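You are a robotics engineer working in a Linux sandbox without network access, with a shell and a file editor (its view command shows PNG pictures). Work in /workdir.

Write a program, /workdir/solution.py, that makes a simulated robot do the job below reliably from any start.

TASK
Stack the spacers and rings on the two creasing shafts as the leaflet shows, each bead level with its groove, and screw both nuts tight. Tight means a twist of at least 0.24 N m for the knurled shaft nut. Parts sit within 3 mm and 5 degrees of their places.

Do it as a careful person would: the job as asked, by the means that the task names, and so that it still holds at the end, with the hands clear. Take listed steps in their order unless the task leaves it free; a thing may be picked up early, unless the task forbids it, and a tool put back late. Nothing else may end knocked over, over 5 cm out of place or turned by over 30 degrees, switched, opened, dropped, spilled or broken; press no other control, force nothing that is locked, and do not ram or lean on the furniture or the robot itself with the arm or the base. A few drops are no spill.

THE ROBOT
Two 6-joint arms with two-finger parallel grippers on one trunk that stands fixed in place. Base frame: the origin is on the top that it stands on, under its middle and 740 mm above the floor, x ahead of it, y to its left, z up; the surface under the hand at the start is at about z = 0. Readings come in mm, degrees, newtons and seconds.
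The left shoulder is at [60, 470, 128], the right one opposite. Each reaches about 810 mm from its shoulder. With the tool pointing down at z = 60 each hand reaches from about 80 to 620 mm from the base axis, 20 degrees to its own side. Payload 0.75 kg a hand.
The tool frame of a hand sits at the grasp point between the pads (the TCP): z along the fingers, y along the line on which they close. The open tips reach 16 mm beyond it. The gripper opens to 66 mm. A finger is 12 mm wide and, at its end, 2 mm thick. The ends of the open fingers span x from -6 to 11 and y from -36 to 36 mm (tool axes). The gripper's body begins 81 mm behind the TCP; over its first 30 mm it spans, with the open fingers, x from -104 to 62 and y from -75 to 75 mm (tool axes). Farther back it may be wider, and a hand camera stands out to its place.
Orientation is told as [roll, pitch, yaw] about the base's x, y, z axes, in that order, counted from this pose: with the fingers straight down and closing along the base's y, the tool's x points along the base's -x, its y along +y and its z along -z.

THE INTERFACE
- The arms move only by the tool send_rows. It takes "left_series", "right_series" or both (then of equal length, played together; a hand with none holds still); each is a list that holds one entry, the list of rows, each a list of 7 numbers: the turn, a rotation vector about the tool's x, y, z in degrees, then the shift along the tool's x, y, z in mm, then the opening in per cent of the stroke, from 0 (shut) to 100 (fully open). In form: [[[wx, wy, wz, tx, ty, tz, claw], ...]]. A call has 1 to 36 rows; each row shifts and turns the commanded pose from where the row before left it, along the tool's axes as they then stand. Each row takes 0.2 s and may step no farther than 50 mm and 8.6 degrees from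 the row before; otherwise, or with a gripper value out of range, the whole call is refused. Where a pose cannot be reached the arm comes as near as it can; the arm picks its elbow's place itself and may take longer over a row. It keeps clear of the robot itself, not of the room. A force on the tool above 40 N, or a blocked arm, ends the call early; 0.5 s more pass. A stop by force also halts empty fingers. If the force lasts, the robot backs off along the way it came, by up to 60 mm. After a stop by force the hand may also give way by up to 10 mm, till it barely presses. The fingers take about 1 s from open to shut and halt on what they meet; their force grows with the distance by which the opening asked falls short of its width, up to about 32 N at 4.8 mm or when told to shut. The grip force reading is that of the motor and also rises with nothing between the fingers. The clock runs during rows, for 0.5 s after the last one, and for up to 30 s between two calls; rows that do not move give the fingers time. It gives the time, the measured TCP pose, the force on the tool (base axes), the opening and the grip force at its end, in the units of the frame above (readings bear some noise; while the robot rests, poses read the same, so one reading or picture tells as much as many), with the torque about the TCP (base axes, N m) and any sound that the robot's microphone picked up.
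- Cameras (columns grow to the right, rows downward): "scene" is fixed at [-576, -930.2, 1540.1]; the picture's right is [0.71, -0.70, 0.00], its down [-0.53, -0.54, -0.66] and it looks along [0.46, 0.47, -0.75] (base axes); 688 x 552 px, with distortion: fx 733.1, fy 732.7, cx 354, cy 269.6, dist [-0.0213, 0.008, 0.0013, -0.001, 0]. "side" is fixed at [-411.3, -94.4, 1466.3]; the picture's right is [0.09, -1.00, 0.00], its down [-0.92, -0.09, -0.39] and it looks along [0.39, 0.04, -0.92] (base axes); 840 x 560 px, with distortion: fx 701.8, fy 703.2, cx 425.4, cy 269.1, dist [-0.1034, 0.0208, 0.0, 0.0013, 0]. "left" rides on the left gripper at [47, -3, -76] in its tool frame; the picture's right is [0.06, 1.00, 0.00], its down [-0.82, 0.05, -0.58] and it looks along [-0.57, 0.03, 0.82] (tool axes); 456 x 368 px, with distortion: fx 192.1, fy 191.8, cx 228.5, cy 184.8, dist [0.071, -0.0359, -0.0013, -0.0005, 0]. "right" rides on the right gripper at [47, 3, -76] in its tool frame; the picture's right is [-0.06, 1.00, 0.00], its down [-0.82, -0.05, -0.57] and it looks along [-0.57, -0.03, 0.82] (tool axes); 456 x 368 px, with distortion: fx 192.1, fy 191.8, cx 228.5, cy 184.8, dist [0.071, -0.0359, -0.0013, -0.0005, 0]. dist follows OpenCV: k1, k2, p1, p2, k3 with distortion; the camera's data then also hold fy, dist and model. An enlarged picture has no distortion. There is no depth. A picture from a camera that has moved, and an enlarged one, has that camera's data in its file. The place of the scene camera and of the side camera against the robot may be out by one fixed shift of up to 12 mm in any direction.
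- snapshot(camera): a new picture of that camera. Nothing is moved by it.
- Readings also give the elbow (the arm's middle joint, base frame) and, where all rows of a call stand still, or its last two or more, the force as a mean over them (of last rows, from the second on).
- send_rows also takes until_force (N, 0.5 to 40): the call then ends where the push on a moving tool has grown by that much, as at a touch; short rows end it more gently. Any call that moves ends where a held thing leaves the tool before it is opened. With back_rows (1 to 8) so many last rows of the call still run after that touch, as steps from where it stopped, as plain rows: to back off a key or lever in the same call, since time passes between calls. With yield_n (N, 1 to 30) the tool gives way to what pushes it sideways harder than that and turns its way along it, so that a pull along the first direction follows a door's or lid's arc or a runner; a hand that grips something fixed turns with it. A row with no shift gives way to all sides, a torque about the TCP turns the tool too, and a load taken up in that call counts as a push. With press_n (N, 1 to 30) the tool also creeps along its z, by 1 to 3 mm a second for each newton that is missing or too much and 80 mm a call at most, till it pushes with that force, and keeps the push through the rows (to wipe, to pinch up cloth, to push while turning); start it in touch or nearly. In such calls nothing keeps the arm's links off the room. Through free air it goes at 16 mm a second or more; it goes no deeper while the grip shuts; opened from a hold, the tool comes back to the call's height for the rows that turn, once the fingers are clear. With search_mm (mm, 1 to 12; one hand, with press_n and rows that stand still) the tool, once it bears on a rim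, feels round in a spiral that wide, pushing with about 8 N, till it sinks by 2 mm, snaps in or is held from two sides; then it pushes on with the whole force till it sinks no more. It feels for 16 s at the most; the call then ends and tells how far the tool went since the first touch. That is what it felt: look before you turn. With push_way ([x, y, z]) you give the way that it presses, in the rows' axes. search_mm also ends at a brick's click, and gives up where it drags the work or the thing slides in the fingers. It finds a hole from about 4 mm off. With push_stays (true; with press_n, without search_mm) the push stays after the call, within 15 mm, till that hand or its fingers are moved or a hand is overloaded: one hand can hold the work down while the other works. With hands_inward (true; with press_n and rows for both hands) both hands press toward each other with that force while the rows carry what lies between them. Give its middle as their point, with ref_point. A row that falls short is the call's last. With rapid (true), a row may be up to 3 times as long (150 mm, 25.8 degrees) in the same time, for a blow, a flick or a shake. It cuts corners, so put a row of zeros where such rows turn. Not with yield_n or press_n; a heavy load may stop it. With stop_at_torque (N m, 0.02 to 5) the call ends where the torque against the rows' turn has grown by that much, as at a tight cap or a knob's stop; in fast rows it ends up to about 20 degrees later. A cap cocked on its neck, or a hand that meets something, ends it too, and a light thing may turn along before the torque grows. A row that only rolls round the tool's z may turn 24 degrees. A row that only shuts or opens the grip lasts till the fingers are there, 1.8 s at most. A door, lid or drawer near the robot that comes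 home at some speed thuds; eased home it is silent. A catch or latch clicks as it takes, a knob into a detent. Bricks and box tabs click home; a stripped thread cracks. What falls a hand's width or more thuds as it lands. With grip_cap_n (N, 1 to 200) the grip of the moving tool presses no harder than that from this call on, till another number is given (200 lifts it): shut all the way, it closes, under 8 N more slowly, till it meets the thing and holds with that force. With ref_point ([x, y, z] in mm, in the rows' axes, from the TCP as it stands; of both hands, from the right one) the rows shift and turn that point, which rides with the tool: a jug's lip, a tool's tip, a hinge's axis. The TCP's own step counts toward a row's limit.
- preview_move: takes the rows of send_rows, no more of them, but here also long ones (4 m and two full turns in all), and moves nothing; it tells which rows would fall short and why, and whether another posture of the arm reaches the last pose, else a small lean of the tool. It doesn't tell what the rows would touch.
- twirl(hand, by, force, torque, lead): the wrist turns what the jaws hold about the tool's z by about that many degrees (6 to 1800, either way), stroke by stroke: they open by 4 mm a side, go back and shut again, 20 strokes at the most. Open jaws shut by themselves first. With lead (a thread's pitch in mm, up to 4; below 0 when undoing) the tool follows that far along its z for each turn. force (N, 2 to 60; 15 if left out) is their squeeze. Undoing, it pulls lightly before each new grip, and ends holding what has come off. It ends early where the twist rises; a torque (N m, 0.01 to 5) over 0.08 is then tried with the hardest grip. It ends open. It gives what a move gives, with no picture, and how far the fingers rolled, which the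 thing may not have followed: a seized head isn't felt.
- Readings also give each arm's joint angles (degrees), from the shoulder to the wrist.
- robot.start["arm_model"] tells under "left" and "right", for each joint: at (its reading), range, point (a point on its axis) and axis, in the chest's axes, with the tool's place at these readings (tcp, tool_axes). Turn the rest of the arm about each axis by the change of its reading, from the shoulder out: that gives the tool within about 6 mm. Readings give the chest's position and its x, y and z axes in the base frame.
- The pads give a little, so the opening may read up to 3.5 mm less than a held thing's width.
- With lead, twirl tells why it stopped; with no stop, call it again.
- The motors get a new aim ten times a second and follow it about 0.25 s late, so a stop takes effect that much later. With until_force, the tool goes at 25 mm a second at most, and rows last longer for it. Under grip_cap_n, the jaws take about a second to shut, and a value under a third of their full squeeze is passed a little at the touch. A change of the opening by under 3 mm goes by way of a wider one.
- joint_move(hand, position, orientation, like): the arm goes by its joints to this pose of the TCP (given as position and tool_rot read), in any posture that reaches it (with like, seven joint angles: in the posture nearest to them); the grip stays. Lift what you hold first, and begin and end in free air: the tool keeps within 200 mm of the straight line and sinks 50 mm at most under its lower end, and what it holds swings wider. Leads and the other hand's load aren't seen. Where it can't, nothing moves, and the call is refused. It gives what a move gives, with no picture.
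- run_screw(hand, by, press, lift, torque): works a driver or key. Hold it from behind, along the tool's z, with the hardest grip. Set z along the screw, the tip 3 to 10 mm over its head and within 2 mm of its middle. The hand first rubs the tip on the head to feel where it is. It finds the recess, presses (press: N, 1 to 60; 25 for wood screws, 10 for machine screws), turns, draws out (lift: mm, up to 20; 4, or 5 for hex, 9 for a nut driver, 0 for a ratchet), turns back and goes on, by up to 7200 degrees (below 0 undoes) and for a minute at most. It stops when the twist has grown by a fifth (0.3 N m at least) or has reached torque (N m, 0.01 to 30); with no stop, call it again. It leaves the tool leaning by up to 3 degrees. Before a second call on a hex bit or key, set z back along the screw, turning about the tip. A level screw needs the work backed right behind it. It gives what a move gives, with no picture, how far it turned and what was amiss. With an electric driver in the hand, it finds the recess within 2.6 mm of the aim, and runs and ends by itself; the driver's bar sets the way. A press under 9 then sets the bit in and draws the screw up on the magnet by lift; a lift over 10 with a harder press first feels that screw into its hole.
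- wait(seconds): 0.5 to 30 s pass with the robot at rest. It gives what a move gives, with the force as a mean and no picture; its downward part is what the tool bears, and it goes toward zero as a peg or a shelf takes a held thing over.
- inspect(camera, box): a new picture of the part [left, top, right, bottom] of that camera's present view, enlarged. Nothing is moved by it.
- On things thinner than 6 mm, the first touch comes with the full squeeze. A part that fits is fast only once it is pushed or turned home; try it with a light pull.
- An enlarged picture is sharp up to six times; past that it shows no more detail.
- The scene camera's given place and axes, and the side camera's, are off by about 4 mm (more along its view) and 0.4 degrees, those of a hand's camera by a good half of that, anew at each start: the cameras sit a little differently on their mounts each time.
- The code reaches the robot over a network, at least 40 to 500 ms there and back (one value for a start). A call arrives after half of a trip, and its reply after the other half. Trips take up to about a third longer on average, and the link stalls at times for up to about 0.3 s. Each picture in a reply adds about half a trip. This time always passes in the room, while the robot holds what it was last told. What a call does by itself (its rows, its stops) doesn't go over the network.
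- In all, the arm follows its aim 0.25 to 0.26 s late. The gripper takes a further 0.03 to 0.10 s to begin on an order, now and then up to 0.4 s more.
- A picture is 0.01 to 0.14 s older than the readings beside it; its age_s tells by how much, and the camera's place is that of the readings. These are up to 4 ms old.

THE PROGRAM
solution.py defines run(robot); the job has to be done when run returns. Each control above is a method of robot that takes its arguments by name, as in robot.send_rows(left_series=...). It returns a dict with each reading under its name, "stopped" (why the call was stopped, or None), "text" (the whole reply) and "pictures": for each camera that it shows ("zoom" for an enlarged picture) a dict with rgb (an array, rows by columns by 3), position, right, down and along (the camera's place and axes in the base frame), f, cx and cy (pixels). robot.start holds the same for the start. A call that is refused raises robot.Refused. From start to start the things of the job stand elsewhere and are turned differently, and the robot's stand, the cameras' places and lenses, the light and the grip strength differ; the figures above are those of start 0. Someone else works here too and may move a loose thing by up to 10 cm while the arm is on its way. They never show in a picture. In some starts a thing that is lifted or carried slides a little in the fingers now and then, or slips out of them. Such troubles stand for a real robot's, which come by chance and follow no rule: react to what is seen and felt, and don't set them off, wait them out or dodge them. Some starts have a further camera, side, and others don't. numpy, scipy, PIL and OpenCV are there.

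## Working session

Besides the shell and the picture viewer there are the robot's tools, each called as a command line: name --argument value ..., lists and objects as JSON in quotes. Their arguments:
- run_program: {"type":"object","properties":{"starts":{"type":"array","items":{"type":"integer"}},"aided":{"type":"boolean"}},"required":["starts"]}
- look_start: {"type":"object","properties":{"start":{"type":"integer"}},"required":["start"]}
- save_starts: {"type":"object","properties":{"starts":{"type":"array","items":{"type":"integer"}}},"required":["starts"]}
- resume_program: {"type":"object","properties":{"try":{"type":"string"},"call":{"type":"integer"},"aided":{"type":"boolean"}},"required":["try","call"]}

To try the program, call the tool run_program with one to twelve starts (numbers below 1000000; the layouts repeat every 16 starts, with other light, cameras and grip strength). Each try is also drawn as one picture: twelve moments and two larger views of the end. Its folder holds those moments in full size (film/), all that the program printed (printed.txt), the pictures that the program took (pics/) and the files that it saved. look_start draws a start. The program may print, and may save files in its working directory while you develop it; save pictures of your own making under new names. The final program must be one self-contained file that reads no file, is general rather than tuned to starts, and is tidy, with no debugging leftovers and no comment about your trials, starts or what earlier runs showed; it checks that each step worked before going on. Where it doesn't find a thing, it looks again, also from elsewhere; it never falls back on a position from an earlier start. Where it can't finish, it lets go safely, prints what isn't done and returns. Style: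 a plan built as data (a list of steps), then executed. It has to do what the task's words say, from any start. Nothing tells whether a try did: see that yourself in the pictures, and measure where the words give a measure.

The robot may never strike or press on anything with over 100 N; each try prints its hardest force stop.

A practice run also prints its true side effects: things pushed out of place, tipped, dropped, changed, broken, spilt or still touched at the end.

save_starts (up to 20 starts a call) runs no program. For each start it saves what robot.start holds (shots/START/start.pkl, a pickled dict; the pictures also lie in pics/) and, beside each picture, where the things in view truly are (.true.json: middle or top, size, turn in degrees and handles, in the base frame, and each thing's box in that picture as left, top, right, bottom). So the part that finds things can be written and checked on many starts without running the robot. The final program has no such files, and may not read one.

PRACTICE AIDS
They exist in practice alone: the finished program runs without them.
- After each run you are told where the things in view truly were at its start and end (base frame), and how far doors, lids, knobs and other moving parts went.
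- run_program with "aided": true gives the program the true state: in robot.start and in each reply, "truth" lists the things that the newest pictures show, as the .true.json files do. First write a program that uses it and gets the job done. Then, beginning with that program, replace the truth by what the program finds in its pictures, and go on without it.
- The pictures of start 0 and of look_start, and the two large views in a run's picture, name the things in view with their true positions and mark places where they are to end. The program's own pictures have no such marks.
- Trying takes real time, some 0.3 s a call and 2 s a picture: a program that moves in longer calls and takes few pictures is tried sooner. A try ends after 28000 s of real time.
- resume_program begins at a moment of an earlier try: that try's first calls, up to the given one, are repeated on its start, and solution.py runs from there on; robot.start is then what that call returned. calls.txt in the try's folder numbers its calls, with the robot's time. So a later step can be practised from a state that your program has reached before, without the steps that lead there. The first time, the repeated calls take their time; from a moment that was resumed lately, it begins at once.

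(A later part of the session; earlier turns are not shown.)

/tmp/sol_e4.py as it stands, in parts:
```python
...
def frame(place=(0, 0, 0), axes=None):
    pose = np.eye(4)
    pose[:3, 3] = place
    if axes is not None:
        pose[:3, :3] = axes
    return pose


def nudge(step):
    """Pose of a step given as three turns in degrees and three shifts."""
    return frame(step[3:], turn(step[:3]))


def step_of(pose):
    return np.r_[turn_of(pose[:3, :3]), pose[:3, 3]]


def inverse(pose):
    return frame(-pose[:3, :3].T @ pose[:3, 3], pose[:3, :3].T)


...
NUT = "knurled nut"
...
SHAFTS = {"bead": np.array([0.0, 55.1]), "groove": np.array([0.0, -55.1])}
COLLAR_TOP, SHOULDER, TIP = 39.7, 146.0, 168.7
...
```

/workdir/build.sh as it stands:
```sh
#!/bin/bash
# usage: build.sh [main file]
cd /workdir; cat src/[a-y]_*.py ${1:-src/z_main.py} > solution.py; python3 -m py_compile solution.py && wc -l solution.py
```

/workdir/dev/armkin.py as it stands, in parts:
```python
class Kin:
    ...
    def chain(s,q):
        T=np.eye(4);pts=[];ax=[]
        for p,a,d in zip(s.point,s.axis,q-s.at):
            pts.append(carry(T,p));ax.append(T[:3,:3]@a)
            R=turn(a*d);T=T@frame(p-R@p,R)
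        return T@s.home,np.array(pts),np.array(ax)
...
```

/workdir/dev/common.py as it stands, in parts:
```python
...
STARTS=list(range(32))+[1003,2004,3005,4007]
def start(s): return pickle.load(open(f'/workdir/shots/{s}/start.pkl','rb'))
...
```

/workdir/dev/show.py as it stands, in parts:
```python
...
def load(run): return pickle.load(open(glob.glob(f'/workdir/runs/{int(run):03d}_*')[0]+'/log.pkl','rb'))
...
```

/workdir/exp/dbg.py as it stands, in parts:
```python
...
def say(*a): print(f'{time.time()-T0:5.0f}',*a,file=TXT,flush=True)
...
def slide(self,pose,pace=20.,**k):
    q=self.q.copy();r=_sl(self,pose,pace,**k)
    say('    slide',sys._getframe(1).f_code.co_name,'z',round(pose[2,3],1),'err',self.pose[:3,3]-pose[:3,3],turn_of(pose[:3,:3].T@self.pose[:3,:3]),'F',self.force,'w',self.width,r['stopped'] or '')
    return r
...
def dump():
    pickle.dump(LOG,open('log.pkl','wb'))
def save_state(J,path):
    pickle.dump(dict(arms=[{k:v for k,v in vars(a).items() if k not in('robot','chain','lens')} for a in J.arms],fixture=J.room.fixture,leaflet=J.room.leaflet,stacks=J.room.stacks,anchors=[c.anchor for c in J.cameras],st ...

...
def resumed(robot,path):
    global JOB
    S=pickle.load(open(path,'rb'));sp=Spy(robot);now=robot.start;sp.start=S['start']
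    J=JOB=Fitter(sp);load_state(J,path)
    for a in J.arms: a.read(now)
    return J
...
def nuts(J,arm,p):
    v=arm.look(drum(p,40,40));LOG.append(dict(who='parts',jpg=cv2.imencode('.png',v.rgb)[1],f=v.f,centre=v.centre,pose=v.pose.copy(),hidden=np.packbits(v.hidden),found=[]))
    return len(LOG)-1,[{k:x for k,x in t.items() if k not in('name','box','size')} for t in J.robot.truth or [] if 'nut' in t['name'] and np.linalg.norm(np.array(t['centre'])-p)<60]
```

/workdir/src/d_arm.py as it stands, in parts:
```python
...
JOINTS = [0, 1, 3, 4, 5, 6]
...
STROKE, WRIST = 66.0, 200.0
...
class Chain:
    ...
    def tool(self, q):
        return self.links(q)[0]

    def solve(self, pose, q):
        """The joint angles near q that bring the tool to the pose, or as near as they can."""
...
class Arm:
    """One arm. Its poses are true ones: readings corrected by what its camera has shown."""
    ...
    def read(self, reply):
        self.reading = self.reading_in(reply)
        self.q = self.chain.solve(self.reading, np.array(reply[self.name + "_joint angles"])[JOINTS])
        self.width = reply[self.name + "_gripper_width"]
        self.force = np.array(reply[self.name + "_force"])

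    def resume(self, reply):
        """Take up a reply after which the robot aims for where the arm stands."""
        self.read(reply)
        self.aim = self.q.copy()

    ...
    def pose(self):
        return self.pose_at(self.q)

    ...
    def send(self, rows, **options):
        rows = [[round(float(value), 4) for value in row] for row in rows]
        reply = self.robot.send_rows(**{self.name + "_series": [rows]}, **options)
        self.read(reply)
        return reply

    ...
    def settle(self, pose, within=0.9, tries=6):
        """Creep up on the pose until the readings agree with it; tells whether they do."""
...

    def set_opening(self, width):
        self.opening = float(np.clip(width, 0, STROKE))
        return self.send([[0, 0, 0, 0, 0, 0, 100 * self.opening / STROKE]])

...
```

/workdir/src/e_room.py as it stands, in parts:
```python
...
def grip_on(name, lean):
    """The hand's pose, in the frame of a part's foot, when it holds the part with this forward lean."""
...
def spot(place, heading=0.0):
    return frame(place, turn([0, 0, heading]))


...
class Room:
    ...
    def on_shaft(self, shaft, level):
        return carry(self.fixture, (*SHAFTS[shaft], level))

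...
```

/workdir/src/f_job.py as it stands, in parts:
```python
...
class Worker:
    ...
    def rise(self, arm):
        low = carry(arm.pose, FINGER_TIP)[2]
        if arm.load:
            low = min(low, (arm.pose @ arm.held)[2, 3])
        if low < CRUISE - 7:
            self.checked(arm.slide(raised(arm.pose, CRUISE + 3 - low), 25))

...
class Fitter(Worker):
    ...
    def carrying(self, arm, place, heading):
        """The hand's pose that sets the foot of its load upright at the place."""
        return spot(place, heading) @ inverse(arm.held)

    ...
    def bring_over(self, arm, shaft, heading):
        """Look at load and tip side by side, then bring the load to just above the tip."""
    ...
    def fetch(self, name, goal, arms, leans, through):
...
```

resume_program --try "011_start3" --call 505 --aided true

```text
start 3: the program ran to its end; ended at 978 s after 39 calls; force stops 3, the hardest at 49 N; side effects: none; picture: runs/013_start3/film.png
truly, at the start (base frame, mm): blue spacer middle [93.0, -106.0, 7.0], turned 107.0 degrees; brass bead ring middle [282.0, 118.0, 7.0], turned -143.0 degrees; silver spacer middle [235.0, 250.0, 21.0], turned -55.0 degrees; brass bead ring middle [75.0, 84.0, 7.0], turned -38.0 degrees; orange spacer middle [282.0, 21.0, 12.0], turned -41.0 degrees; red spacer middle [305.0, 256.0, 5.0], turned -87.0 degrees; black groove ring middle [365.0, -297.0, 11.0], turned 145.0 degrees; purple spacer middle [157.0, -150.0, 17.0], turned -140.0 degrees; black groove ring middle [273.0, -181.0, 11.0], turned 120.0 degrees; green spacer middle [238.0, -252.0, 10.0], turned -160.0 degrees; knurled shaft nut middle [100.0, 227.0, 8.0], turned 33.0 degrees; knurled shaft nut middle [33.0, -167.0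, 8.0], turned -53.0 degrees; rubber feed roller middle [252.0, -635.0, 24.0], turned 180.0 degrees; roller rest middle [215.0, -635.0, 14.0], turned -90.0 degrees; brass glue roller middle [180.0, -641.0, 25.0], turned 180.0 degrees; glue trough middle [70.0, -645.0, 14.0], turned -90.0 degrees
truly, at the end (base frame, mm): blue spacer middle [180.0, 70.0, 47.0], turned 128.0 degrees; brass bead ring middle [180.0, 70.0, 61.0], turned -150.0 degrees; silver spacer middle [180.0, 70.0, 89.0], turned -76.0 degrees; brass bead ring middle [180.0, 70.0, 117.0], turned 66.0 degrees; orange spacer middle [180.0, 70.0, 136.0], turned -51.0 degrees; red spacer middle [180.0, -40.0, 45.0], turned -78.0 degrees; black groove ring middle [365.0, -297.0, 11.0], turned 145.0 degrees; purple spacer middle [157.0, -150.0, 17.0], turned -140.0 degrees; black groove ring middle [275.0, -177.0, 11.0], turned 125.0 degrees; green spacer middle [238.0, -252.0, 10.0], turned -160.0 degrees; knurled shaft nut middle [180.0, 70.0, 163.0], turned -49.0 degrees; knurled shaft nut middle [33.0, -167.0, 8.0], turned -53.0 degrees; leaflet middle [458.0, 117.0, 133.0], turned -84.0 degrees; rubber feed roller middle [252.0, -635.0, 24.0], turned 180.0 degrees; roller rest middle [215.0, -635.0, 14.0], turned -90.0 degrees; brass glue roller middle [180.0, -641.0, 25.0], turned 180.0 degrees
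stops so far: 3, the hardest at 49 N
```

```bash
cd /workdir; cut -c1-700 runs/013_start3/trace.txt
```

```text
  276 look_over left [101.8 219.9  -0.2]
  279   #0 parts [('knu', 0.91, 103, 218)]
  279 pick knurled nut ('left', 0, -80, -73)
  282     slide pick z 79.5 err [-0.9 -2.7  2.4] [ 0.1 -0.6 -0.1] F [-0.4 -0.5  4. ] w 51.6 
  282   #1 examine 0.8 105 [ 0.1  0.   0.  -0.3 -1.1 -2. ]
  283     slide pick z 35.5 err [0.7 1.4 0.4] [-0.1  0.   0.1] F [ 0.5 -0.4  4.5] w 51.6 
  283   #2 examine 0.77 105 [ 0.  -0.1  0.  -0.1 -0.3  0.5]
  284     slide settle z 34.0 err [-0.6  0.9 -0.3] [-0.1  0.1  0.1] F [1.1 3.4 3.3] w 51.6 
  284     slide pick z 20.0 err [-0.4 -0.1  0.5] [ 0.2 -0.1 -0.1] F [-1.2 -2.1  4.7] w 51.6 
  285     slide settle z 17.0 err [ 0.5 -0.  -0.1] [-0.1 -0.2  0.1] F [ 0.5 -2.4  4.8] w 51.6 
  286     slide pick z 66.1 err [-0.8  2.2 -2.7] [0.1 0.2 0. ] F [-0.1  0.7 -7.7] w 35.0 
  287   #3 check_load 0.61 91 [-0.4 -0.6  0.   1.6  1.7  1.6]
  287 [  0.2 179.6   0.7  -0.9   1.7  16.6]
  287 bring_over left bead -73.40138617354157
  288     slide rise z 212.3 err [-0.1 -1.4  0.3] [-0.2  5.5 -0.2] F [ 0.4  0.1 -6.7] w 35.0 
  290   #4 check_load 0.66 86 [ 0.1 -1.   0.  -1.4 -0.6  0.5]
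  290   #5 sight_fixture 0.6 295 [-0.1  0.1 -0.1 -0.5  0.2  0.6]
  292     slide bring_over z 200.8 err [ 1.9 -2.6 -0.8] [ 0.  -0.2 -0.3] F [  3.4 -14.9   2.9] w 34.5 
  292   #6 check_load 0.64 87 [-0.1 -0.2 -0.   0.2  0.1 -0.4]
  293     slide settle z 191.2 err [-0.4  0.2  1.7] [ 0.1 -0.1  0.1] F [  5.2 -14.4   2.3] w 34.5 
  294     slide settle z 191.2 err [-0.4  0.3 -0.8] [-0.2 -0.1 -0. ] F [ 2.9 -7.4  0.8] w 34.5 
  294 [  0.2 178.5   0.7   0.4   1.2  16.5]
  294     slide run z 188.2 err [-1.  -0.3  1.5] [ 0.4 -0.2  0.2] F [ 0.8 -0.4  0.6] w 34.5 
  295 foot [ -1.   -0.4 173.2] (7, [{'centre': [179.0, 70.0, 181.0], 'yaw': 37.0, 'tilt': 1, 'foot_top_z': [173.0, 189.0]}])
  296     slide run z 186.2 err [0.6 0.6 0.9] [-0.1 -0.2  0.1] F [ 0.8 -4.6  3.8] w 34.5 
  296 foot [  0.7   0.5 170.5] (8, [{'centre': [181.0, 71.0, 179.0], 'yaw': 37.0, 'tilt': 1, 'foot_top_z': [170.0, 187.0]}])
  297     slide run z 184.2 err [ 0.  -0.   0.1] [-0.2  0.1 -0.5] F [-1.7  3.5 -0.6] w 34.5 
  297 foot [  0.1   0.  167.8] (9, [{'centre': [180.0, 71.0, 176.0], 'yaw': 38.0, 'tilt': 2, 'foot_top_z': [168.0, 184.0]}])
  298     slide run z 182.2 err [-0.1  0.3  1.2] [-0.2  0.1  0. ] F [ 0.2 -1.9  3.9] w 34.5 
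  299 foot [ -0.    0.3 166.9] (10, [{'centre': [180.0, 71.0, 175.0], 'yaw': 37.0, 'tilt': 2, 'foot_top_z': [167.0, 183.0]}])
  299     slide run z 180.2 err [ 0.2 -0.4 -1.4] [0.1 0.  0.2] F [ 0.8 -3.4  3.4] w 34.5 
  300 foot [  0.2  -0.4 162.3] (11, [{'centre': [180.0, 70.0, 170.0], 'yaw': 37.0, 'tilt': 2, 'foot_top_z': [162.0, 178.0]}])
  315 twirl 840.4 stops so far: 3, the hardest at 49 N | fingers rolled: 360.0 | strokes: 5 [ 74.7  14.   82.   -3.9  85.6 -93.3] [-0.9  0.5  0. ] [0.07, 0.11, 0.01] 53.9 foot [ -0.5  -1.2 158. ] (12, [{'centre': [180.0, 70.0, 165.0], 'yaw': 35.0, 'tilt': 0, 'foot_top_z': [157.0, 172.0]}])
  339 twirl 908.0 stops so far: 3, the hardest at 49 N | fingers rolled: 344.0 | strokes: 4 [  74.6   13.7   82.2   -4.    85.3 -175.2] [-2.   5.4  0.4] [-0.28, 0.0, 0.01] 65.3 foot [ -1.1  -0.7 158.7] (13, [{'centre': [180.0, 70.0, 163.0], 'yaw': 55.0, 'tilt': 0, 'foot_top_z': [156.0, 171.0]}])
  363 twirl 977.5 stops so far: 3, the hardest at 49 N | fingers rolled: 105.0 | strokes: 4 [  74.8   14.1   82.9   -4.1   84.2 -175.2] [ 1.5 -4.7  3.8] [0.24, 0.11, 0.04] 65.3 foot [ -1.6  -2.3 152.1] (14, [{'centre': [180.0, 70.0, 163.0], 'yaw': -49.0, 'tilt': 0, 'foot_top_z': [155.0, 170.0]}])
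```

```bash
cd /workdir
python3 - <<'E'
p='src/d_arm.py';s=open(p).read()
s=s.replace('''    def set_opening(self''','''    def roll(self, by, pace, forward=0.0, **options):
        """Turn the hand about its own axis, clockwise as seen from the wrist, pace degrees a row."""
        count = int(np.ceil(abs(by) / pace))
        step = np.array([0, 0, by, 0, 0, forward], float)
        reply = self.send([[*step / count, 100 * self.opening / STROKE]] * count, **options)
        if reply["stopped"]:
            self.resume(reply)
        else:
            self.aim = self.chain.solve(self.chain.tool(self.aim) @ nudge(step), self.q)
        return reply

    def set_opening(self''')
open(p,'w').write(s)
E
cat > exp/e5.py <<'E'
def run(robot):
    J=resumed(robot,'/workdir/runs/011_start3/state.pkl')
    try:
        for arm,shaft in zip(J.arms,SHAFTS):
            goal=J.room.on_shaft(shaft,SHOULDER)
            t=J.fetch(NUT,goal,[arm],(0,),shaft);say(step_of(arm.held))
            J.bring_over(arm,shaft,t.put_heading);say(step_of(arm.held))
            at=lambda l:J.carrying(arm,J.room.on_shaft(shaft,l),t.put_heading)
            tip=J.room.on_shaft(shaft,TIP-10)
            def rep(w,r): say(w,r['time_s'],r['stopped'],'q5',arm.q[5].round(1),(arm.aim-arm.q).round(1),'F',arm.force,r[arm.name+'_ft_torque'],arm.width,'tcp',arm.pose[:3,3]-J.room.on_shaft(shaft,0),nuts(J,arm,tip))
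            for l in(TIP-4,162,160,158,156):
                rep('low',arm.slide(at(l),4))
            rep('open',arm.set_opening(46))
            foot=158
            for i in range(10):
                rep('back',arm.roll(arm.side*arm.q[5]-150,22))
                h=np.degrees(np.arctan2(-arm.pose[0,1],arm.pose[1,1]))
                arm.settle(spot(J.room.on_shaft(shaft,foot),h)@grip_on(NUT,0)@frame((0.55,0,0)),0.9,3)
                rep('shut',arm.set_opening(0))
                try: r=arm.roll(300,20,1.7,stop_at_torque=0.15)
                except robot.Refused as e: say(e);r=arm.roll(300,8.5,1.7,stop_at_torque=0.15)
                rep('turn',r);foot=max(148,foot-1.6)
                if r['stopped']: break
                arm.set_opening(46)
            for i in range(25):
                r=arm.roll(3,3);rep('tight',r)
                if abs(r[arm.name+'_ft_torque'][2])>0.6: break
            rep('open',arm.set_opening(50))
            J.rise(arm)
            break
        save_state(J,'state.pkl')
    except Exception: print(traceback.format_exc()[-300:])
    dump()
E
./build.sh "exp/dbg.py exp/e5.py"
```

```text
1421 solution.py
```

resume_program --try "011_start3" --call 505 --aided true

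```text
start 3: the program ran to its end; ended at 914 s after 138 calls; force stops 0; side effects: none; picture: runs/014_start3/film.png
truly, at the start (base frame, mm): blue spacer middle [93.0, -106.0, 7.0], turned 107.0 degrees; brass bead ring middle [282.0, 118.0, 7.0], turned -143.0 degrees; silver spacer middle [235.0, 250.0, 21.0], turned -55.0 degrees; brass bead ring middle [75.0, 84.0, 7.0], turned -38.0 degrees; orange spacer middle [282.0, 21.0, 12.0], turned -41.0 degrees; red spacer middle [305.0, 256.0, 5.0], turned -87.0 degrees; black groove ring middle [365.0, -297.0, 11.0], turned 145.0 degrees; purple spacer middle [157.0, -150.0, 17.0], turned -140.0 degrees; black groove ring middle [273.0, -181.0, 11.0], turned 120.0 degrees; green spacer middle [238.0, -252.0, 10.0], turned -160.0 degrees; knurled shaft nut middle [100.0, 227.0, 8.0], turned 33.0 degrees; knurled shaft nut middle [33.0, -167.0, 8.0], turned -53.0 degrees; rubber feed roller middle [252.0, -635.0, 24.0], turned 180.0 degrees; roller rest middle [215.0, -635.0, 14.0], turned -90.0 degrees; brass glue roller middle [180.0, -641.0, 25.0], turned 180.0 degrees; glue trough middle [70.0, -645.0, 14.0], turned -90.0 degrees
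truly, at the end (base frame, mm): blue spacer middle [180.0, 70.0, 47.0], turned 127.0 degrees; brass bead ring middle [180.0, 70.0, 61.0], turned -151.0 degrees; silver spacer middle [180.0, 70.0, 89.0], turned -77.0 degrees; brass bead ring middle [180.0, 70.0, 117.0], turned 64.0 degrees; orange spacer middle [180.0, 70.0, 136.0], turned -53.0 degrees; red spacer middle [180.0, -40.0, 45.0], turned -78.0 degrees; black groove ring middle [365.0, -297.0, 11.0], turned 145.0 degrees; purple spacer middle [157.0, -150.0, 17.0], turned -140.0 degrees; black groove ring middle [275.0, -177.0, 11.0], turned 125.0 degrees; green spacer middle [238.0, -252.0, 10.0], turned -160.0 degrees; knurled shaft nut middle [180.0, 70.0, 155.0], turned 19.0 degrees; knurled shaft nut middle [33.0, -167.0, 8.0], turned -53.0 degrees; leaflet middle [458.0, 117.0, 133.0], turned -84.0 degrees; rubber feed roller middle [252.0, -635.0, 24.0], turned 180.0 degrees; roller rest middle [215.0, -635.0, 14.0], turned -90.0 degrees; brass glue roller middle [180.0, -641.0, 25.0], turned 180.0 degrees
```

```bash
cd /workdir; grep -v "slide\|^.\{8\}#" runs/014_start3/trace.txt | sed "s/'centre': //;s/'foot_top_z'://" | cut -c1-260
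```

```text
    2 look_over left [101.8 219.9  -0.2]
    6 pick knurled nut ('left', 0, -80, -73)
   20 [  0.4 180.    0.1   0.3   1.8  17.5]
   20 bring_over left bead -73.40138617354157
   34 [  0.4 180.   -0.2   0.4   1.4  17.7]
   36 low 797.5 None q5 -7.4 [-0.1  0.9  0.8 -0.1 -1.2  1.8] F [ 0.3 -2.3  2.9] [0.3, -0.02, 0.04] 35.0 tcp [ -1.5  -2.1 185.3] (7, [{[180.0, 70.0, 177.0], 'yaw': 40.0, 'tilt': 0,  [169.0, 184.0]}])
   38 low 799.1 None q5 -7.2 [-0.1  0.6  0.5 -0.4 -0.6  1.6] F [ 1.8 -7.4  2.5] [0.32, -0.03, 0.03] 35.0 tcp [ -1.   -1.9 177.7] (8, [{[180.0, 70.0, 169.0], 'yaw': 40.0, 'tilt': 0,  [161.0, 177.0]}])
   40 low 800.1 None q5 -7.1 [ 0.1  0.5  0.5 -0.4 -0.   1.3] F [ 1.3 -4.6 -3.9] [-0.42, -0.01, 0.02] 35.0 tcp [ -1.2  -1.6 177.2] (9, [{[180.0, 71.0, 169.0], 'yaw': 40.0, 'tilt': 0,  [161.0, 176.0]}])
   42 low 801.1 None q5 -7.3 [ 0.   0.6  0.7 -0.4 -0.3  1.3] F [ 0.6 -2.5 -1.9] [-0.28, 0.04, 0.02] 35.0 tcp [ -1.4  -1.5 177.3] (10, [{[180.0, 71.0, 169.0], 'yaw': 40.0, 'tilt': 0,  [161.0, 176.0]}])
   44 low 802.5 None q5 -7.5 [-0.2  0.9  0.9 -0.2 -0.3  1.5] F [ 1.7 -8.6  3.8] [0.13, 0.02, 0.03] 35.0 tcp [ -1.5  -1.8 174.8] (11, [{[180.0, 70.0, 166.0], 'yaw': 38.0, 'tilt': 0,  [158.0, 173.0]}])
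   46 open 803.7 None q5 -7.5 [-0.1  1.   0.5 -0.2 -0.5  1.5] F [ 1.1 -2.7  2.4] [-0.3, -0.06, -0.05] 45.9 tcp [ -1.7   0.3 173.7] (12, [{[180.0, 70.0, 166.0], 'yaw': 38.0, 'tilt': 0,  [158.0, 173.0]}])
   48 back 806.1 None q5 149.8 [-0.   0.9  0.4 -0.3 -0.5  1.7] F [ 2.7 -5.2  3.1] [0.26, 0.08, 0.02] 45.9 tcp [ -1.7   1.2 172.4] (13, [{[180.0, 70.0, 166.0], 'yaw': 38.0, 'tilt': 0,  [158.0, 173.0]}])
   52 shut 810.6 None q5 149.8 [-0.   0.1  0.6 -0.4 -0.7  1.6] F [  2.6 -12.9   3.3] [0.34, 0.05, 0.05] 34.1 tcp [ -2.1  -2.1 176.8] (14, [{[180.0, 70.0, 166.0], 'yaw': 39.0, 'tilt': 0,  [158.0, 173.0]}])
   58 turn 814.4 None q5 -149.3 [ 0.1  0.4  0.3 -0.2 -0.3  0.6] F [ 1.2 -1.8 -0.2] [0.43, 0.07, 0.08] 34.1 tcp [ -0.4  -1.1 175.5] (15, [{[180.0, 70.0, 164.0], 'yaw': 100.0, 'tilt': 0,  [157.0, 172.0]}])
   62 back 819.0 None q5 149.1 [ 0.1  0.4  0.3 -0.5 -0.5  2. ] F [ 1.5 -5.3  0.8] [0.13, 0.08, 0.02] 45.9 tcp [ -1.3  -1.  176. ] (16, [{[180.0, 70.0, 164.0], 'yaw': 100.0, 'tilt': 0,  [157.0, 172.0]}])
   65 shut 822.8 None q5 149.4 [-0.2  0.1  0.3 -0.3 -1.   1.6] F [ 2.4 -8.2  0. ] [0.31, 0.2, -0.02] 34.3 tcp [ -2.2  -0.9 173.6] (17, [{[180.0, 70.0, 164.0], 'yaw': 100.0, 'tilt': 0,  [157.0, 172.0]}])
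   70 turn 827.0 None q5 -149.7 [-0.2  0.1  0.3 -0.2 -1.1  0.7] F [ 0.3 -8.4  1.5] [0.38, 0.0, 0.06] 34.3 tcp [ -1.6  -0.5 172.6] (18, [{[180.0, 70.0, 163.0], 'yaw': 160.0, 'tilt': 0,  [155.0, 171.0]}])
   74 back 831.7 None q5 149.2 [ 0.1  0.2  0.4 -0.2 -0.6  1.8] F [ 0.6 -2.  -3.6] [-0.25, -0.03, -0.02] 46.1 tcp [  0.4  -1.8 173.4] (19, [{[180.0, 70.0, 163.0], 'yaw': 160.0, 'tilt': 0,  [155.0, 170.0]}])
   78 shut 835.1 None q5 148.9 [-0.3 -0.   0.5 -0.3 -0.7  1.5] F [ 1.5 -7.1 -0.1] [0.32, 0.0, -0.01] 34.2 tcp [ -1.8   0.6 172.7] (20, [{[180.0, 70.0, 163.0], 'yaw': 160.0, 'tilt': 0,  [155.0, 171.0]}])
   84 turn 839.3 None q5 -150.3 [-0.3 -0.   0.6 -0.5 -0.8  0.8] F [  1.9 -11.7   1.7] [0.49, -0.05, 0.07] 34.2 tcp [ -2.4   0.4 171.5] (21, [{[180.0, 70.0, 162.0], 'yaw': -140.0, 'tilt': 0,  [154.0, 169.0]}])
   88 back 843.9 None q5 149.4 [ 0.   0.1  0.6 -0.4 -0.9  2. ] F [ 2.2 -9.9  0.9] [0.15, 0.08, 0.02] 46.2 tcp [  0.    1.6 172.1] (22, [{[180.0, 70.0, 162.0], 'yaw': -140.0, 'tilt': 0,  [154.0, 169.0]}])
   92 shut 847.9 None q5 149.5 [-0.1  1.1  0.2 -0.4 -0.9  1.5] F [-3.5 11.1  0.3] [-0.26, 0.01, -0.02] 34.0 tcp [ -1.9   0.2 171.6] (23, [{[180.0, 70.0, 162.0], 'yaw': -140.0, 'tilt': 0,  [154.0, 169.0]}])
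   98 turn 852.1 None q5 -150.0 [-0.2  1.   0.5 -0.4 -1.3  1. ] F [-2.5  2.2  3.1] [0.09, -0.2, 0.05] 34.0 tcp [ -2.4   0.1 170.1] (24, [{[180.0, 70.0, 160.0], 'yaw': -80.0, 'tilt': 0,  [153.0, 168.0]}])
  103 back 856.8 None q5 149.2 [-0.1  1.   0.4 -0.2 -0.6  2. ] F [-0.3 -5.6  2.8] [0.17, 0.0, 0.02] 46.3 tcp [ -0.3  -1.5 170.1] (25, [{[180.0, 70.0, 160.0], 'yaw': -80.0, 'tilt': 0,  [153.0, 168.0]}])
  106 shut 860.4 None q5 149.0 [-0.1 -0.1  0.7 -0.5 -0.9  1.9] F [  2.9 -13.3   2.5] [0.36, 0.1, -0.02] 34.1 tcp [ -2.   -0.7 169.3] (26, [{[180.0, 70.0, 160.0], 'yaw': -80.0, 'tilt': 0,  [153.0, 168.0]}])
  112 turn 864.2 None q5 -150.1 [-0.1  0.2  0.4 -0.4 -0.5  1.1] F [ 2.1 -9.9  0.3] [0.36, 0.15, 0.1] 34.1 tcp [ -1.6  -0.4 167.9] (27, [{[180.0, 70.0, 159.0], 'yaw': -20.0, 'tilt': 0,  [151.0, 166.0]}])
  116 back 869.0 None q5 149.3 [ 0.   0.3  0.5 -0.4 -0.9  2. ] F [ 0.7 -3.1 -2.6] [0.08, 0.09, 0.02] 46.3 tcp [ -1.    0.8 168.9] (28, [{[180.0, 70.0, 159.0], 'yaw': -20.0, 'tilt': 0,  [151.0, 166.0]}])
  121 shut 873.2 None q5 149.0 [-0.4  0.4  0.4 -0.6 -1.   1.9] F [-2.9  1.5 -0.4] [0.05, -0.1, -0.06] 34.4 tcp [ -2.  -1. 168.] (29, [{[180.0, 70.0, 159.0], 'yaw': -18.0, 'tilt': 0,  [151.0, 166.0]}])
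  127 turn 877.1 None q5 -150.1 [-0.5  0.4  0.5 -0.3 -1.3  1. ] F [-1.4 -4.2  0.3] [0.52, -0.22, 0.08] 34.3 tcp [ -1.4  -0.5 167.2] (30, [{[180.0, 70.0, 157.0], 'yaw': 41.0, 'tilt': 0,  [150.0, 165.0]}])
  131 back 881.7 None q5 149.8 [-0.1  0.4  0.5 -0.2 -0.9  1.9] F [ 1.5 -7.1  0.8] [0.09, 0.11, 0.04] 46.2 tcp [  1.8  -0.8 167.3] (31, [{[180.0, 70.0, 157.0], 'yaw': 41.0, 'tilt': 0,  [150.0, 165.0]}])
  136 shut 885.0 None q5 149.9 [ 0.1  0.1  0.7 -0.4 -0.8  1.5] F [-0.5 -1.1  0.3] [-0.21, 0.12, 0.0] 34.0 tcp [ -1.7   0.2 166.5] (32, [{[180.0, 70.0, 157.0], 'yaw': 41.0, 'tilt': 0,  [150.0, 165.0]}])
  141 turn 889.3 None q5 -149.6 [-0.   0.2  0.6 -0.3 -0.7  1.1] F [  2.9 -14.1   1. ] [0.49, -0.07, 0.08] 34.0 tcp [ -2.5   0.2 165.1] (33, [{[180.0, 70.0, 156.0], 'yaw': 101.0, 'tilt': 0,  [148.0, 163.0]}])
  145 back 893.9 None q5 149.6 [-0.   0.3  0.5 -0.3 -0.7  1.9] F [  3.4 -11.    1.6] [0.29, 0.1, 0.02] 46.0 tcp [ -2.8   0.4 165.5] (34, [{[180.0, 70.0, 156.0], 'yaw': 101.0, 'tilt': 0,  [148.0, 163.0]}])
  150 shut 898.1 None q5 149.5 [-0.   1.1  0.2 -0.2 -1.   1.8] F [-1.3  5.7  3.4] [0.11, -0.09, 0.01] 34.2 tcp [ -2.1  -1.  167.1] (35, [{[180.0, 70.0, 156.0], 'yaw': 101.0, 'tilt': 0,  [148.0, 163.0]}])
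  154 turn 900.0 stopped in row 6 (left hand): the torque grew by the amount asked; the commanded pose is now the measured one q5 73.3 [0. 0. 0. 0. 0. 0.] F [-0.3  2.  -0.3] [0.14, 0.2, -0.37] 34.4 tcp [ -5.8  -0.7 166.4] (36, [{[180.0, 70.0, 155.0], 'yaw': 21
  157 tight 901.0 None q5 73.5 [-0.  -0.   0.  -0.  -0.  -3.2] F [-3.7  4.7  0.3] [-0.27, -0.2, 0.09] 34.4 tcp [ -5.9  -0.7 166.4] (37, [{[180.0, 70.0, 155.0], 'yaw': 21.0, 'tilt': 0,  [148.0, 163.0]}])
  159 tight 902.0 None q5 71.9 [ 0.1  0.1 -0.1  0.   0.1 -4.6] F [-1.8  0.1 -0.3] [0.26, -0.06, 0.39] 34.4 tcp [ -5.4  -0.6 166.4] (38, [{[180.0, 70.0, 155.0], 'yaw': 21.0, 'tilt': 0,  [148.0, 163.0]}])
  162 tight 903.0 None q5 69.5 [ 0.1  0.  -0.1 -0.1  0.1 -5.3] F [-1.9 -3.7  0.6] [0.37, 0.0, 0.46] 34.4 tcp [ -4.9  -0.6 166.3] (39, [{[180.0, 70.0, 155.0], 'yaw': 21.0, 'tilt': 0,  [148.0, 163.0]}])
  165 tight 904.0 None q5 67.2 [ 0.2  0.  -0.1 -0.1  0.1 -6. ] F [-1.5 -1.8  1.3] [0.31, -0.04, 0.59] 34.5 tcp [ -4.5  -0.5 166.2] (40, [{[180.0, 70.0, 155.0], 'yaw': 21.0, 'tilt': 0,  [148.0, 163.0]}])
  168 tight 905.0 None q5 63.9 [ 0.2  0.1 -0.1 -0.3  0.1 -5.6] F [-1.3 -2.4  3.6] [-0.24, -0.14, 0.51] 34.4 tcp [ -5.3  -0.4 166.3] (41, [{[180.0, 70.0, 155.0], 'yaw': 20.0, 'tilt': 0,  [148.0, 163.0]}])
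  170 tight 906.0 None q5 58.6 [ 0.1  0.1 -0.1 -0.3 -0.2 -3.3] F [-2.7  3.9  0.6] [-0.46, 0.0, 0.07] 34.0 tcp [ -6.7   0.2 166.5] (42, [{[180.0, 70.0, 155.0], 'yaw': 20.0, 'tilt': 0,  [148.0, 163.0]}])
  172 tight 907.0 None q5 56.7 [-0.   0.1 -0.1 -0.3 -0.3 -4.4] F [-0.2 -5.   7.1] [0.05, 0.02, 0.33] 33.8 tcp [ -7.3   0.7 166.4] (43, [{[180.0, 70.0, 155.0], 'yaw': 20.0, 'tilt': 0,  [148.0, 163.0]}])
  175 tight 907.9 None q5 53.6 [-0.1  0.2 -0.2 -0.3 -0.4 -4.3] F [-2.4 -0.1  6. ] [-0.23, -0.11, 0.32] 33.6 tcp [ -8.1   1.3 166.5] (44, [{[180.0, 70.0, 155.0], 'yaw': 20.0, 'tilt': 0,  [148.0, 163.0]}])
  178 tight 908.9 None q5 50.9 [-0.1  0.2 -0.2 -0.4 -0.6 -4.6] F [-4.   7.9  2.3] [-0.35, -0.23, 0.41] 33.1 tcp [ -8.7   1.8 166.5] (45, [{[180.0, 70.0, 155.0], 'yaw': 20.0, 'tilt': 0,  [148.0, 163.0]}])
  180 tight 909.9 None q5 48.9 [-0.1  0.2 -0.2 -0.4 -0.7 -5.7] F [-6.5 11.  -1.3] [-0.42, -0.2, 0.53] 33.1 tcp [ -9.2   2.1 166.5] (46, [{[180.0, 70.0, 155.0], 'yaw': 19.0, 'tilt': 0,  [148.0, 163.0]}])
  183 tight 911.0 None q5 46.8 [-0.2  0.1 -0.2 -0.4 -0.8 -6.5] F [-4.6  5.8  5.2] [-0.4, -0.01, 0.66] 33.1 tcp [ -9.8   2.3 166.3] (47, [{[180.0, 70.0, 155.0], 'yaw': 19.0, 'tilt': 0,  [148.0, 163.0]}])
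  186 open 912.4 None q5 42.9 [ 0.1  0.2 -0.2  0.1 -0.  -2.6] F [-3.   2.9 -0.5] [0.23, 0.17, 0.03] 49.8 tcp [ -4.6   0.7 166.6] (48, [{[180.0, 70.0, 155.0], 'yaw': 19.0, 'tilt': 0,  [148.0, 163.0]}])
```

```bash
cd /workdir
cd dev; python3 show.py 14 3,6,11,14,35,48 plain
```

```text
(no output)
```

View /workdir/dev/a.png

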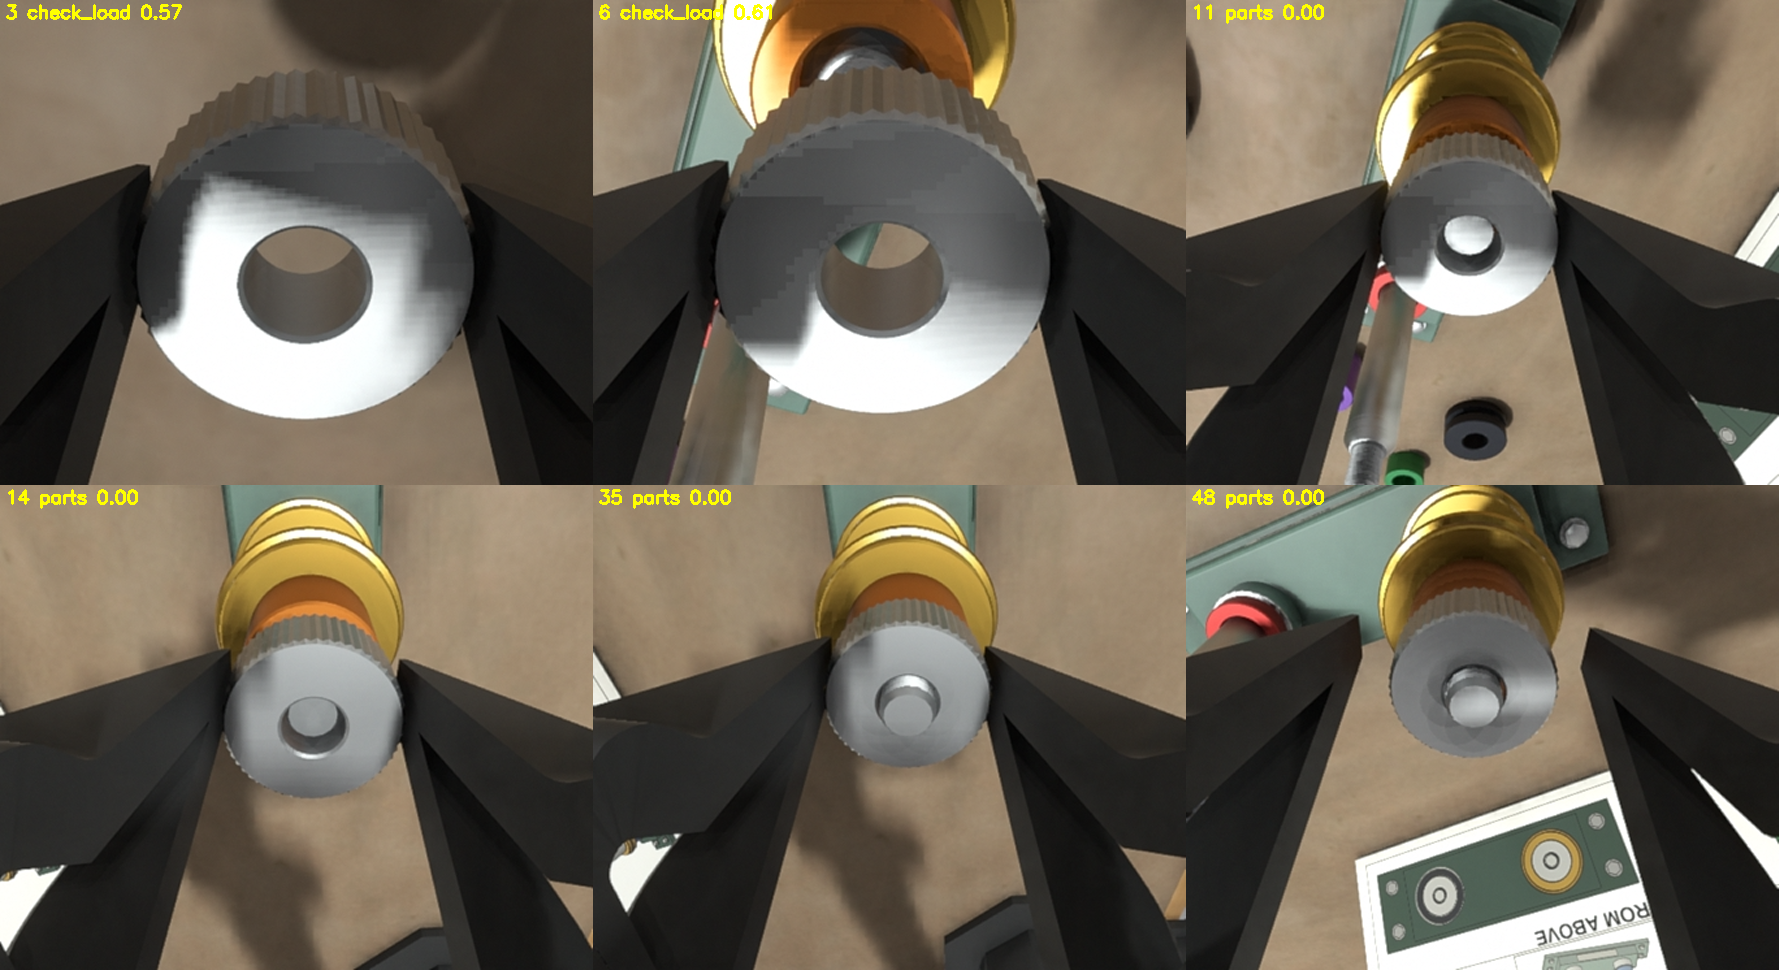

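```bash
cd /workdir/dev; cat > t8.py <<'E'
from common import *
fx=pickle.load(open('fx.pkl','rb'))
for s in STARTS[:32]:
    S=start(s)
    lf=(frame((130,-35,0)) if s%16 in(0,13,14) else frame((180,15,0)))@inverse(fx[s,'scene'][0])@fx[s,'scene'][2]
    print(s,[c for c in S['pictures'] if c=='side'],np.array(S['left_position']).round(),np.array(S['left_joint angles'])[JOINTS].round(),np.array(S['right_position']).round(),np.array(S['right_joint angles'])[JOINTS].round(),step_of(lf)[2:5].round())
E
python3 t8.py
```

```text
0 ['side'] [397. 470. 285.] [  0.  -3.  82.  -0. 101.  -0.] [ 316. -466.  290.] [  1. -18.  97.   0. 102.   1.] [ -1. 336. -70.]
1 ['side'] [299. 189. 289.] [ 50.   4.  74.   0. 103.  49.] [ 396. -470.  283.] [  0.  -3.  83.  -0. 101.   0.] [ -2. 366.  71.]
2 ['side'] [300. 470. 325.] [  0. -19.  91.  -0. 109.   0.] [ 301. -470.  325.] [  0. -19.  91.  -0. 109.   0.] [ -5. 364.  45.]
3 ['side'] [301. 471. 325.] [ -0. -19.  91.   0. 109.  -0.] [ 300. -470.  325.] [  0. -19.  91.  -0. 109.   0.] [  5. 355. 101.]
4 ['side'] [276.  84. 309.] [ 61.  24.  40.   0. 117.  60.] [ 397. -471.  303.] [ -0.  -2.  78.  -0. 105.  -0.] [ -5. 332.  10.]
5 ['side'] [300. 470. 325.] [  0. -19.  91.  -0. 109.   0.] [ 300. -470.  325.] [  0. -19.  91.  -0. 109.  -0.] [  4. 340. 125.]
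6 ['side'] [301. 470. 325.] [  0. -19.  91.  -0. 109.  -0.] [ 301. -470.  325.] [  0. -19.  91.  -0. 109.  -0.] [ -3. 360.  94.]
7 ['side'] [282.  58. 287.] [ 62.  30.  35.   0. 116.  61.] [ 397. -470.  284.] [ -0.  -3.  83.   0. 101.  -0.] [  5. 361.  49.]
8 ['side'] [301. 470. 325.] [  0. -19.  91.  -0. 109.   0.] [ 300. -470.  325.] [  0. -19.  91.  -0. 109.  -0.] [  4. 372. -36.]
9 ['side'] [301. 470. 325.] [  0. -19.  91.   0. 109.   0.] [ 301. -470.  325.] [ -0. -19.  91.   0. 109.  -0.] [  4. 362.  84.]
10 ['side'] [301. 470. 325.] [  0. -19.  91.  -0. 109.   0.] [ 300. -470.  325.] [ -0. -19.  91.   0. 109.  -0.] [  6. 342. -30.]
11 ['side'] [300. 470. 325.] [  0. -19.  91.  -0. 109.   0.] [ 301. -470.  325.] [ -0. -19.  91.   0. 109.  -0.] [  5. 357. -23.]
12 ['side'] [284.  52. 287.] [ 62.  33.  30.   0. 119.  62.] [ 397. -470.  282.] [  0.  -3.  83.  -0. 100.   0.] [ -4. 347.   9.]
13 ['side'] [396. 471. 284.] [ -0.  -3.  83.  -0. 101.  -0.] [ 323. -369.  289.] [ 21. -13.  93.   0. 101.  21.] [ -1. 305. -49.]
14 ['side'] [397. 469. 284.] [  0.  -3.  83.  -0. 101.  -0.] [ 383. -381.  289.] [ 15.  -3.  82.  -0. 102.  15.] [-13. 331.  89.]
15 ['side'] [279.  73. 288.] [ 61.  24.  44.   0. 113.  61.] [ 397. -471.  281.] [ -0.  -3.  83.  -0. 100.  -0.] [ -2. 318. -71.]
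16 ['side'] [300. 470. 325.] [  0. -19.  91.  -0. 109.  -0.] [ 291. -413.  324.] [ 14. -20.  92.   0. 109.  14.] [  0. 332. -76.]
17 ['side'] [328. 259. 289.] [ 38.  -2.  80.  -0. 102.  38.] [ 397. -470.  284.] [  0.  -3.  83.  -0. 101.   0.] [ -2. 364.  69.]
18 ['side'] [301. 470. 325.] [  0. -19.  91.  -0. 109.   0.] [ 301. -470.  325.] [  0. -19.  91.  -0. 109.   0.] [ -5. 368.  49.]
19 ['side'] [301. 471. 325.] [ -0. -19.  91.   0. 109.  -0.] [ 301. -470.  325.] [  0. -19.  91.  -0. 109.   0.] [  7. 356. 108.]
20 ['side'] [284.  49. 287.] [ 62.  34.  28.   0. 120.  62.] [ 396. -471.  280.] [ -0.  -3.  84.  -0. 100.  -0.] [ -4. 339.  15.]
21 ['side'] [286.  41. 287.] [ 62.  41.  15.   0. 126.  62.] [ 397. -471.  281.] [  0.  -3.  84.  -0. 100.  -0.] [  2. 342. 114.]
22 ['side'] [301. 470. 325.] [  0. -19.  91.  -0. 109.  -0.] [ 301. -470.  325.] [  0. -19.  91.  -0. 109.  -0.] [ -3. 359.  95.]
23 ['side'] [301. 470. 325.] [  0. -19.  91.  -0. 109.  -0.] [ 301. -470.  325.] [  0. -19.  91.   0. 109.  -0.] [  6. 362.  46.]
24 ['side'] [301. 470. 325.] [  0. -19.  91.  -0. 109.   0.] [ 301. -470.  325.] [  0. -19.  91.  -0. 109.  -0.] [  5. 371. -25.]
25 ['side'] [301. 470. 325.] [  0. -19.  91.   0. 109.   0.] [ 301. -470.  325.] [ -0. -19.  91.   0. 109.   0.] [  5. 358.  90.]
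26 ['side'] [301. 470. 325.] [  0. -19.  91.  -0. 109.   0.] [ 300. -470.  325.] [ -0. -19.  91.   0. 109.  -0.] [  6. 340. -31.]
27 ['side'] [301. 470. 325.] [  0. -19.  91.  -0. 109.   0.] [ 301. -470.  325.] [ -0. -19.  91.   0. 109.  -0.] [  5. 358. -23.]
28 ['side'] [279.  76. 288.] [ 61.  24.  45.   0. 112.  61.] [ 397. -469.  282.] [  0.  -3.  83.  -0. 101.   0.] [ -4. 349.   8.]
29 ['side'] [301. 470. 333.] [  0. -19.  89.  -0. 110.  -0.] [ 283. -307.  338.] [ 36. -12.  81.   0. 111.  36.] [  1. 309. -48.]
30 ['side'] [397. 470. 284.] [  0.  -3.  83.  -0. 101.  -0.] [ 302. -290.  289.] [ 37.  -9.  89.   0. 101.  37.] [-13. 333.  85.]
31 ['side'] [271.  98. 288.] [ 60.  17.  56.   0. 108.  60.] [ 396. -471.  281.] [ -0.  -3.  84.  -0. 100.  -0.] [ -2. 335. -52.]
```

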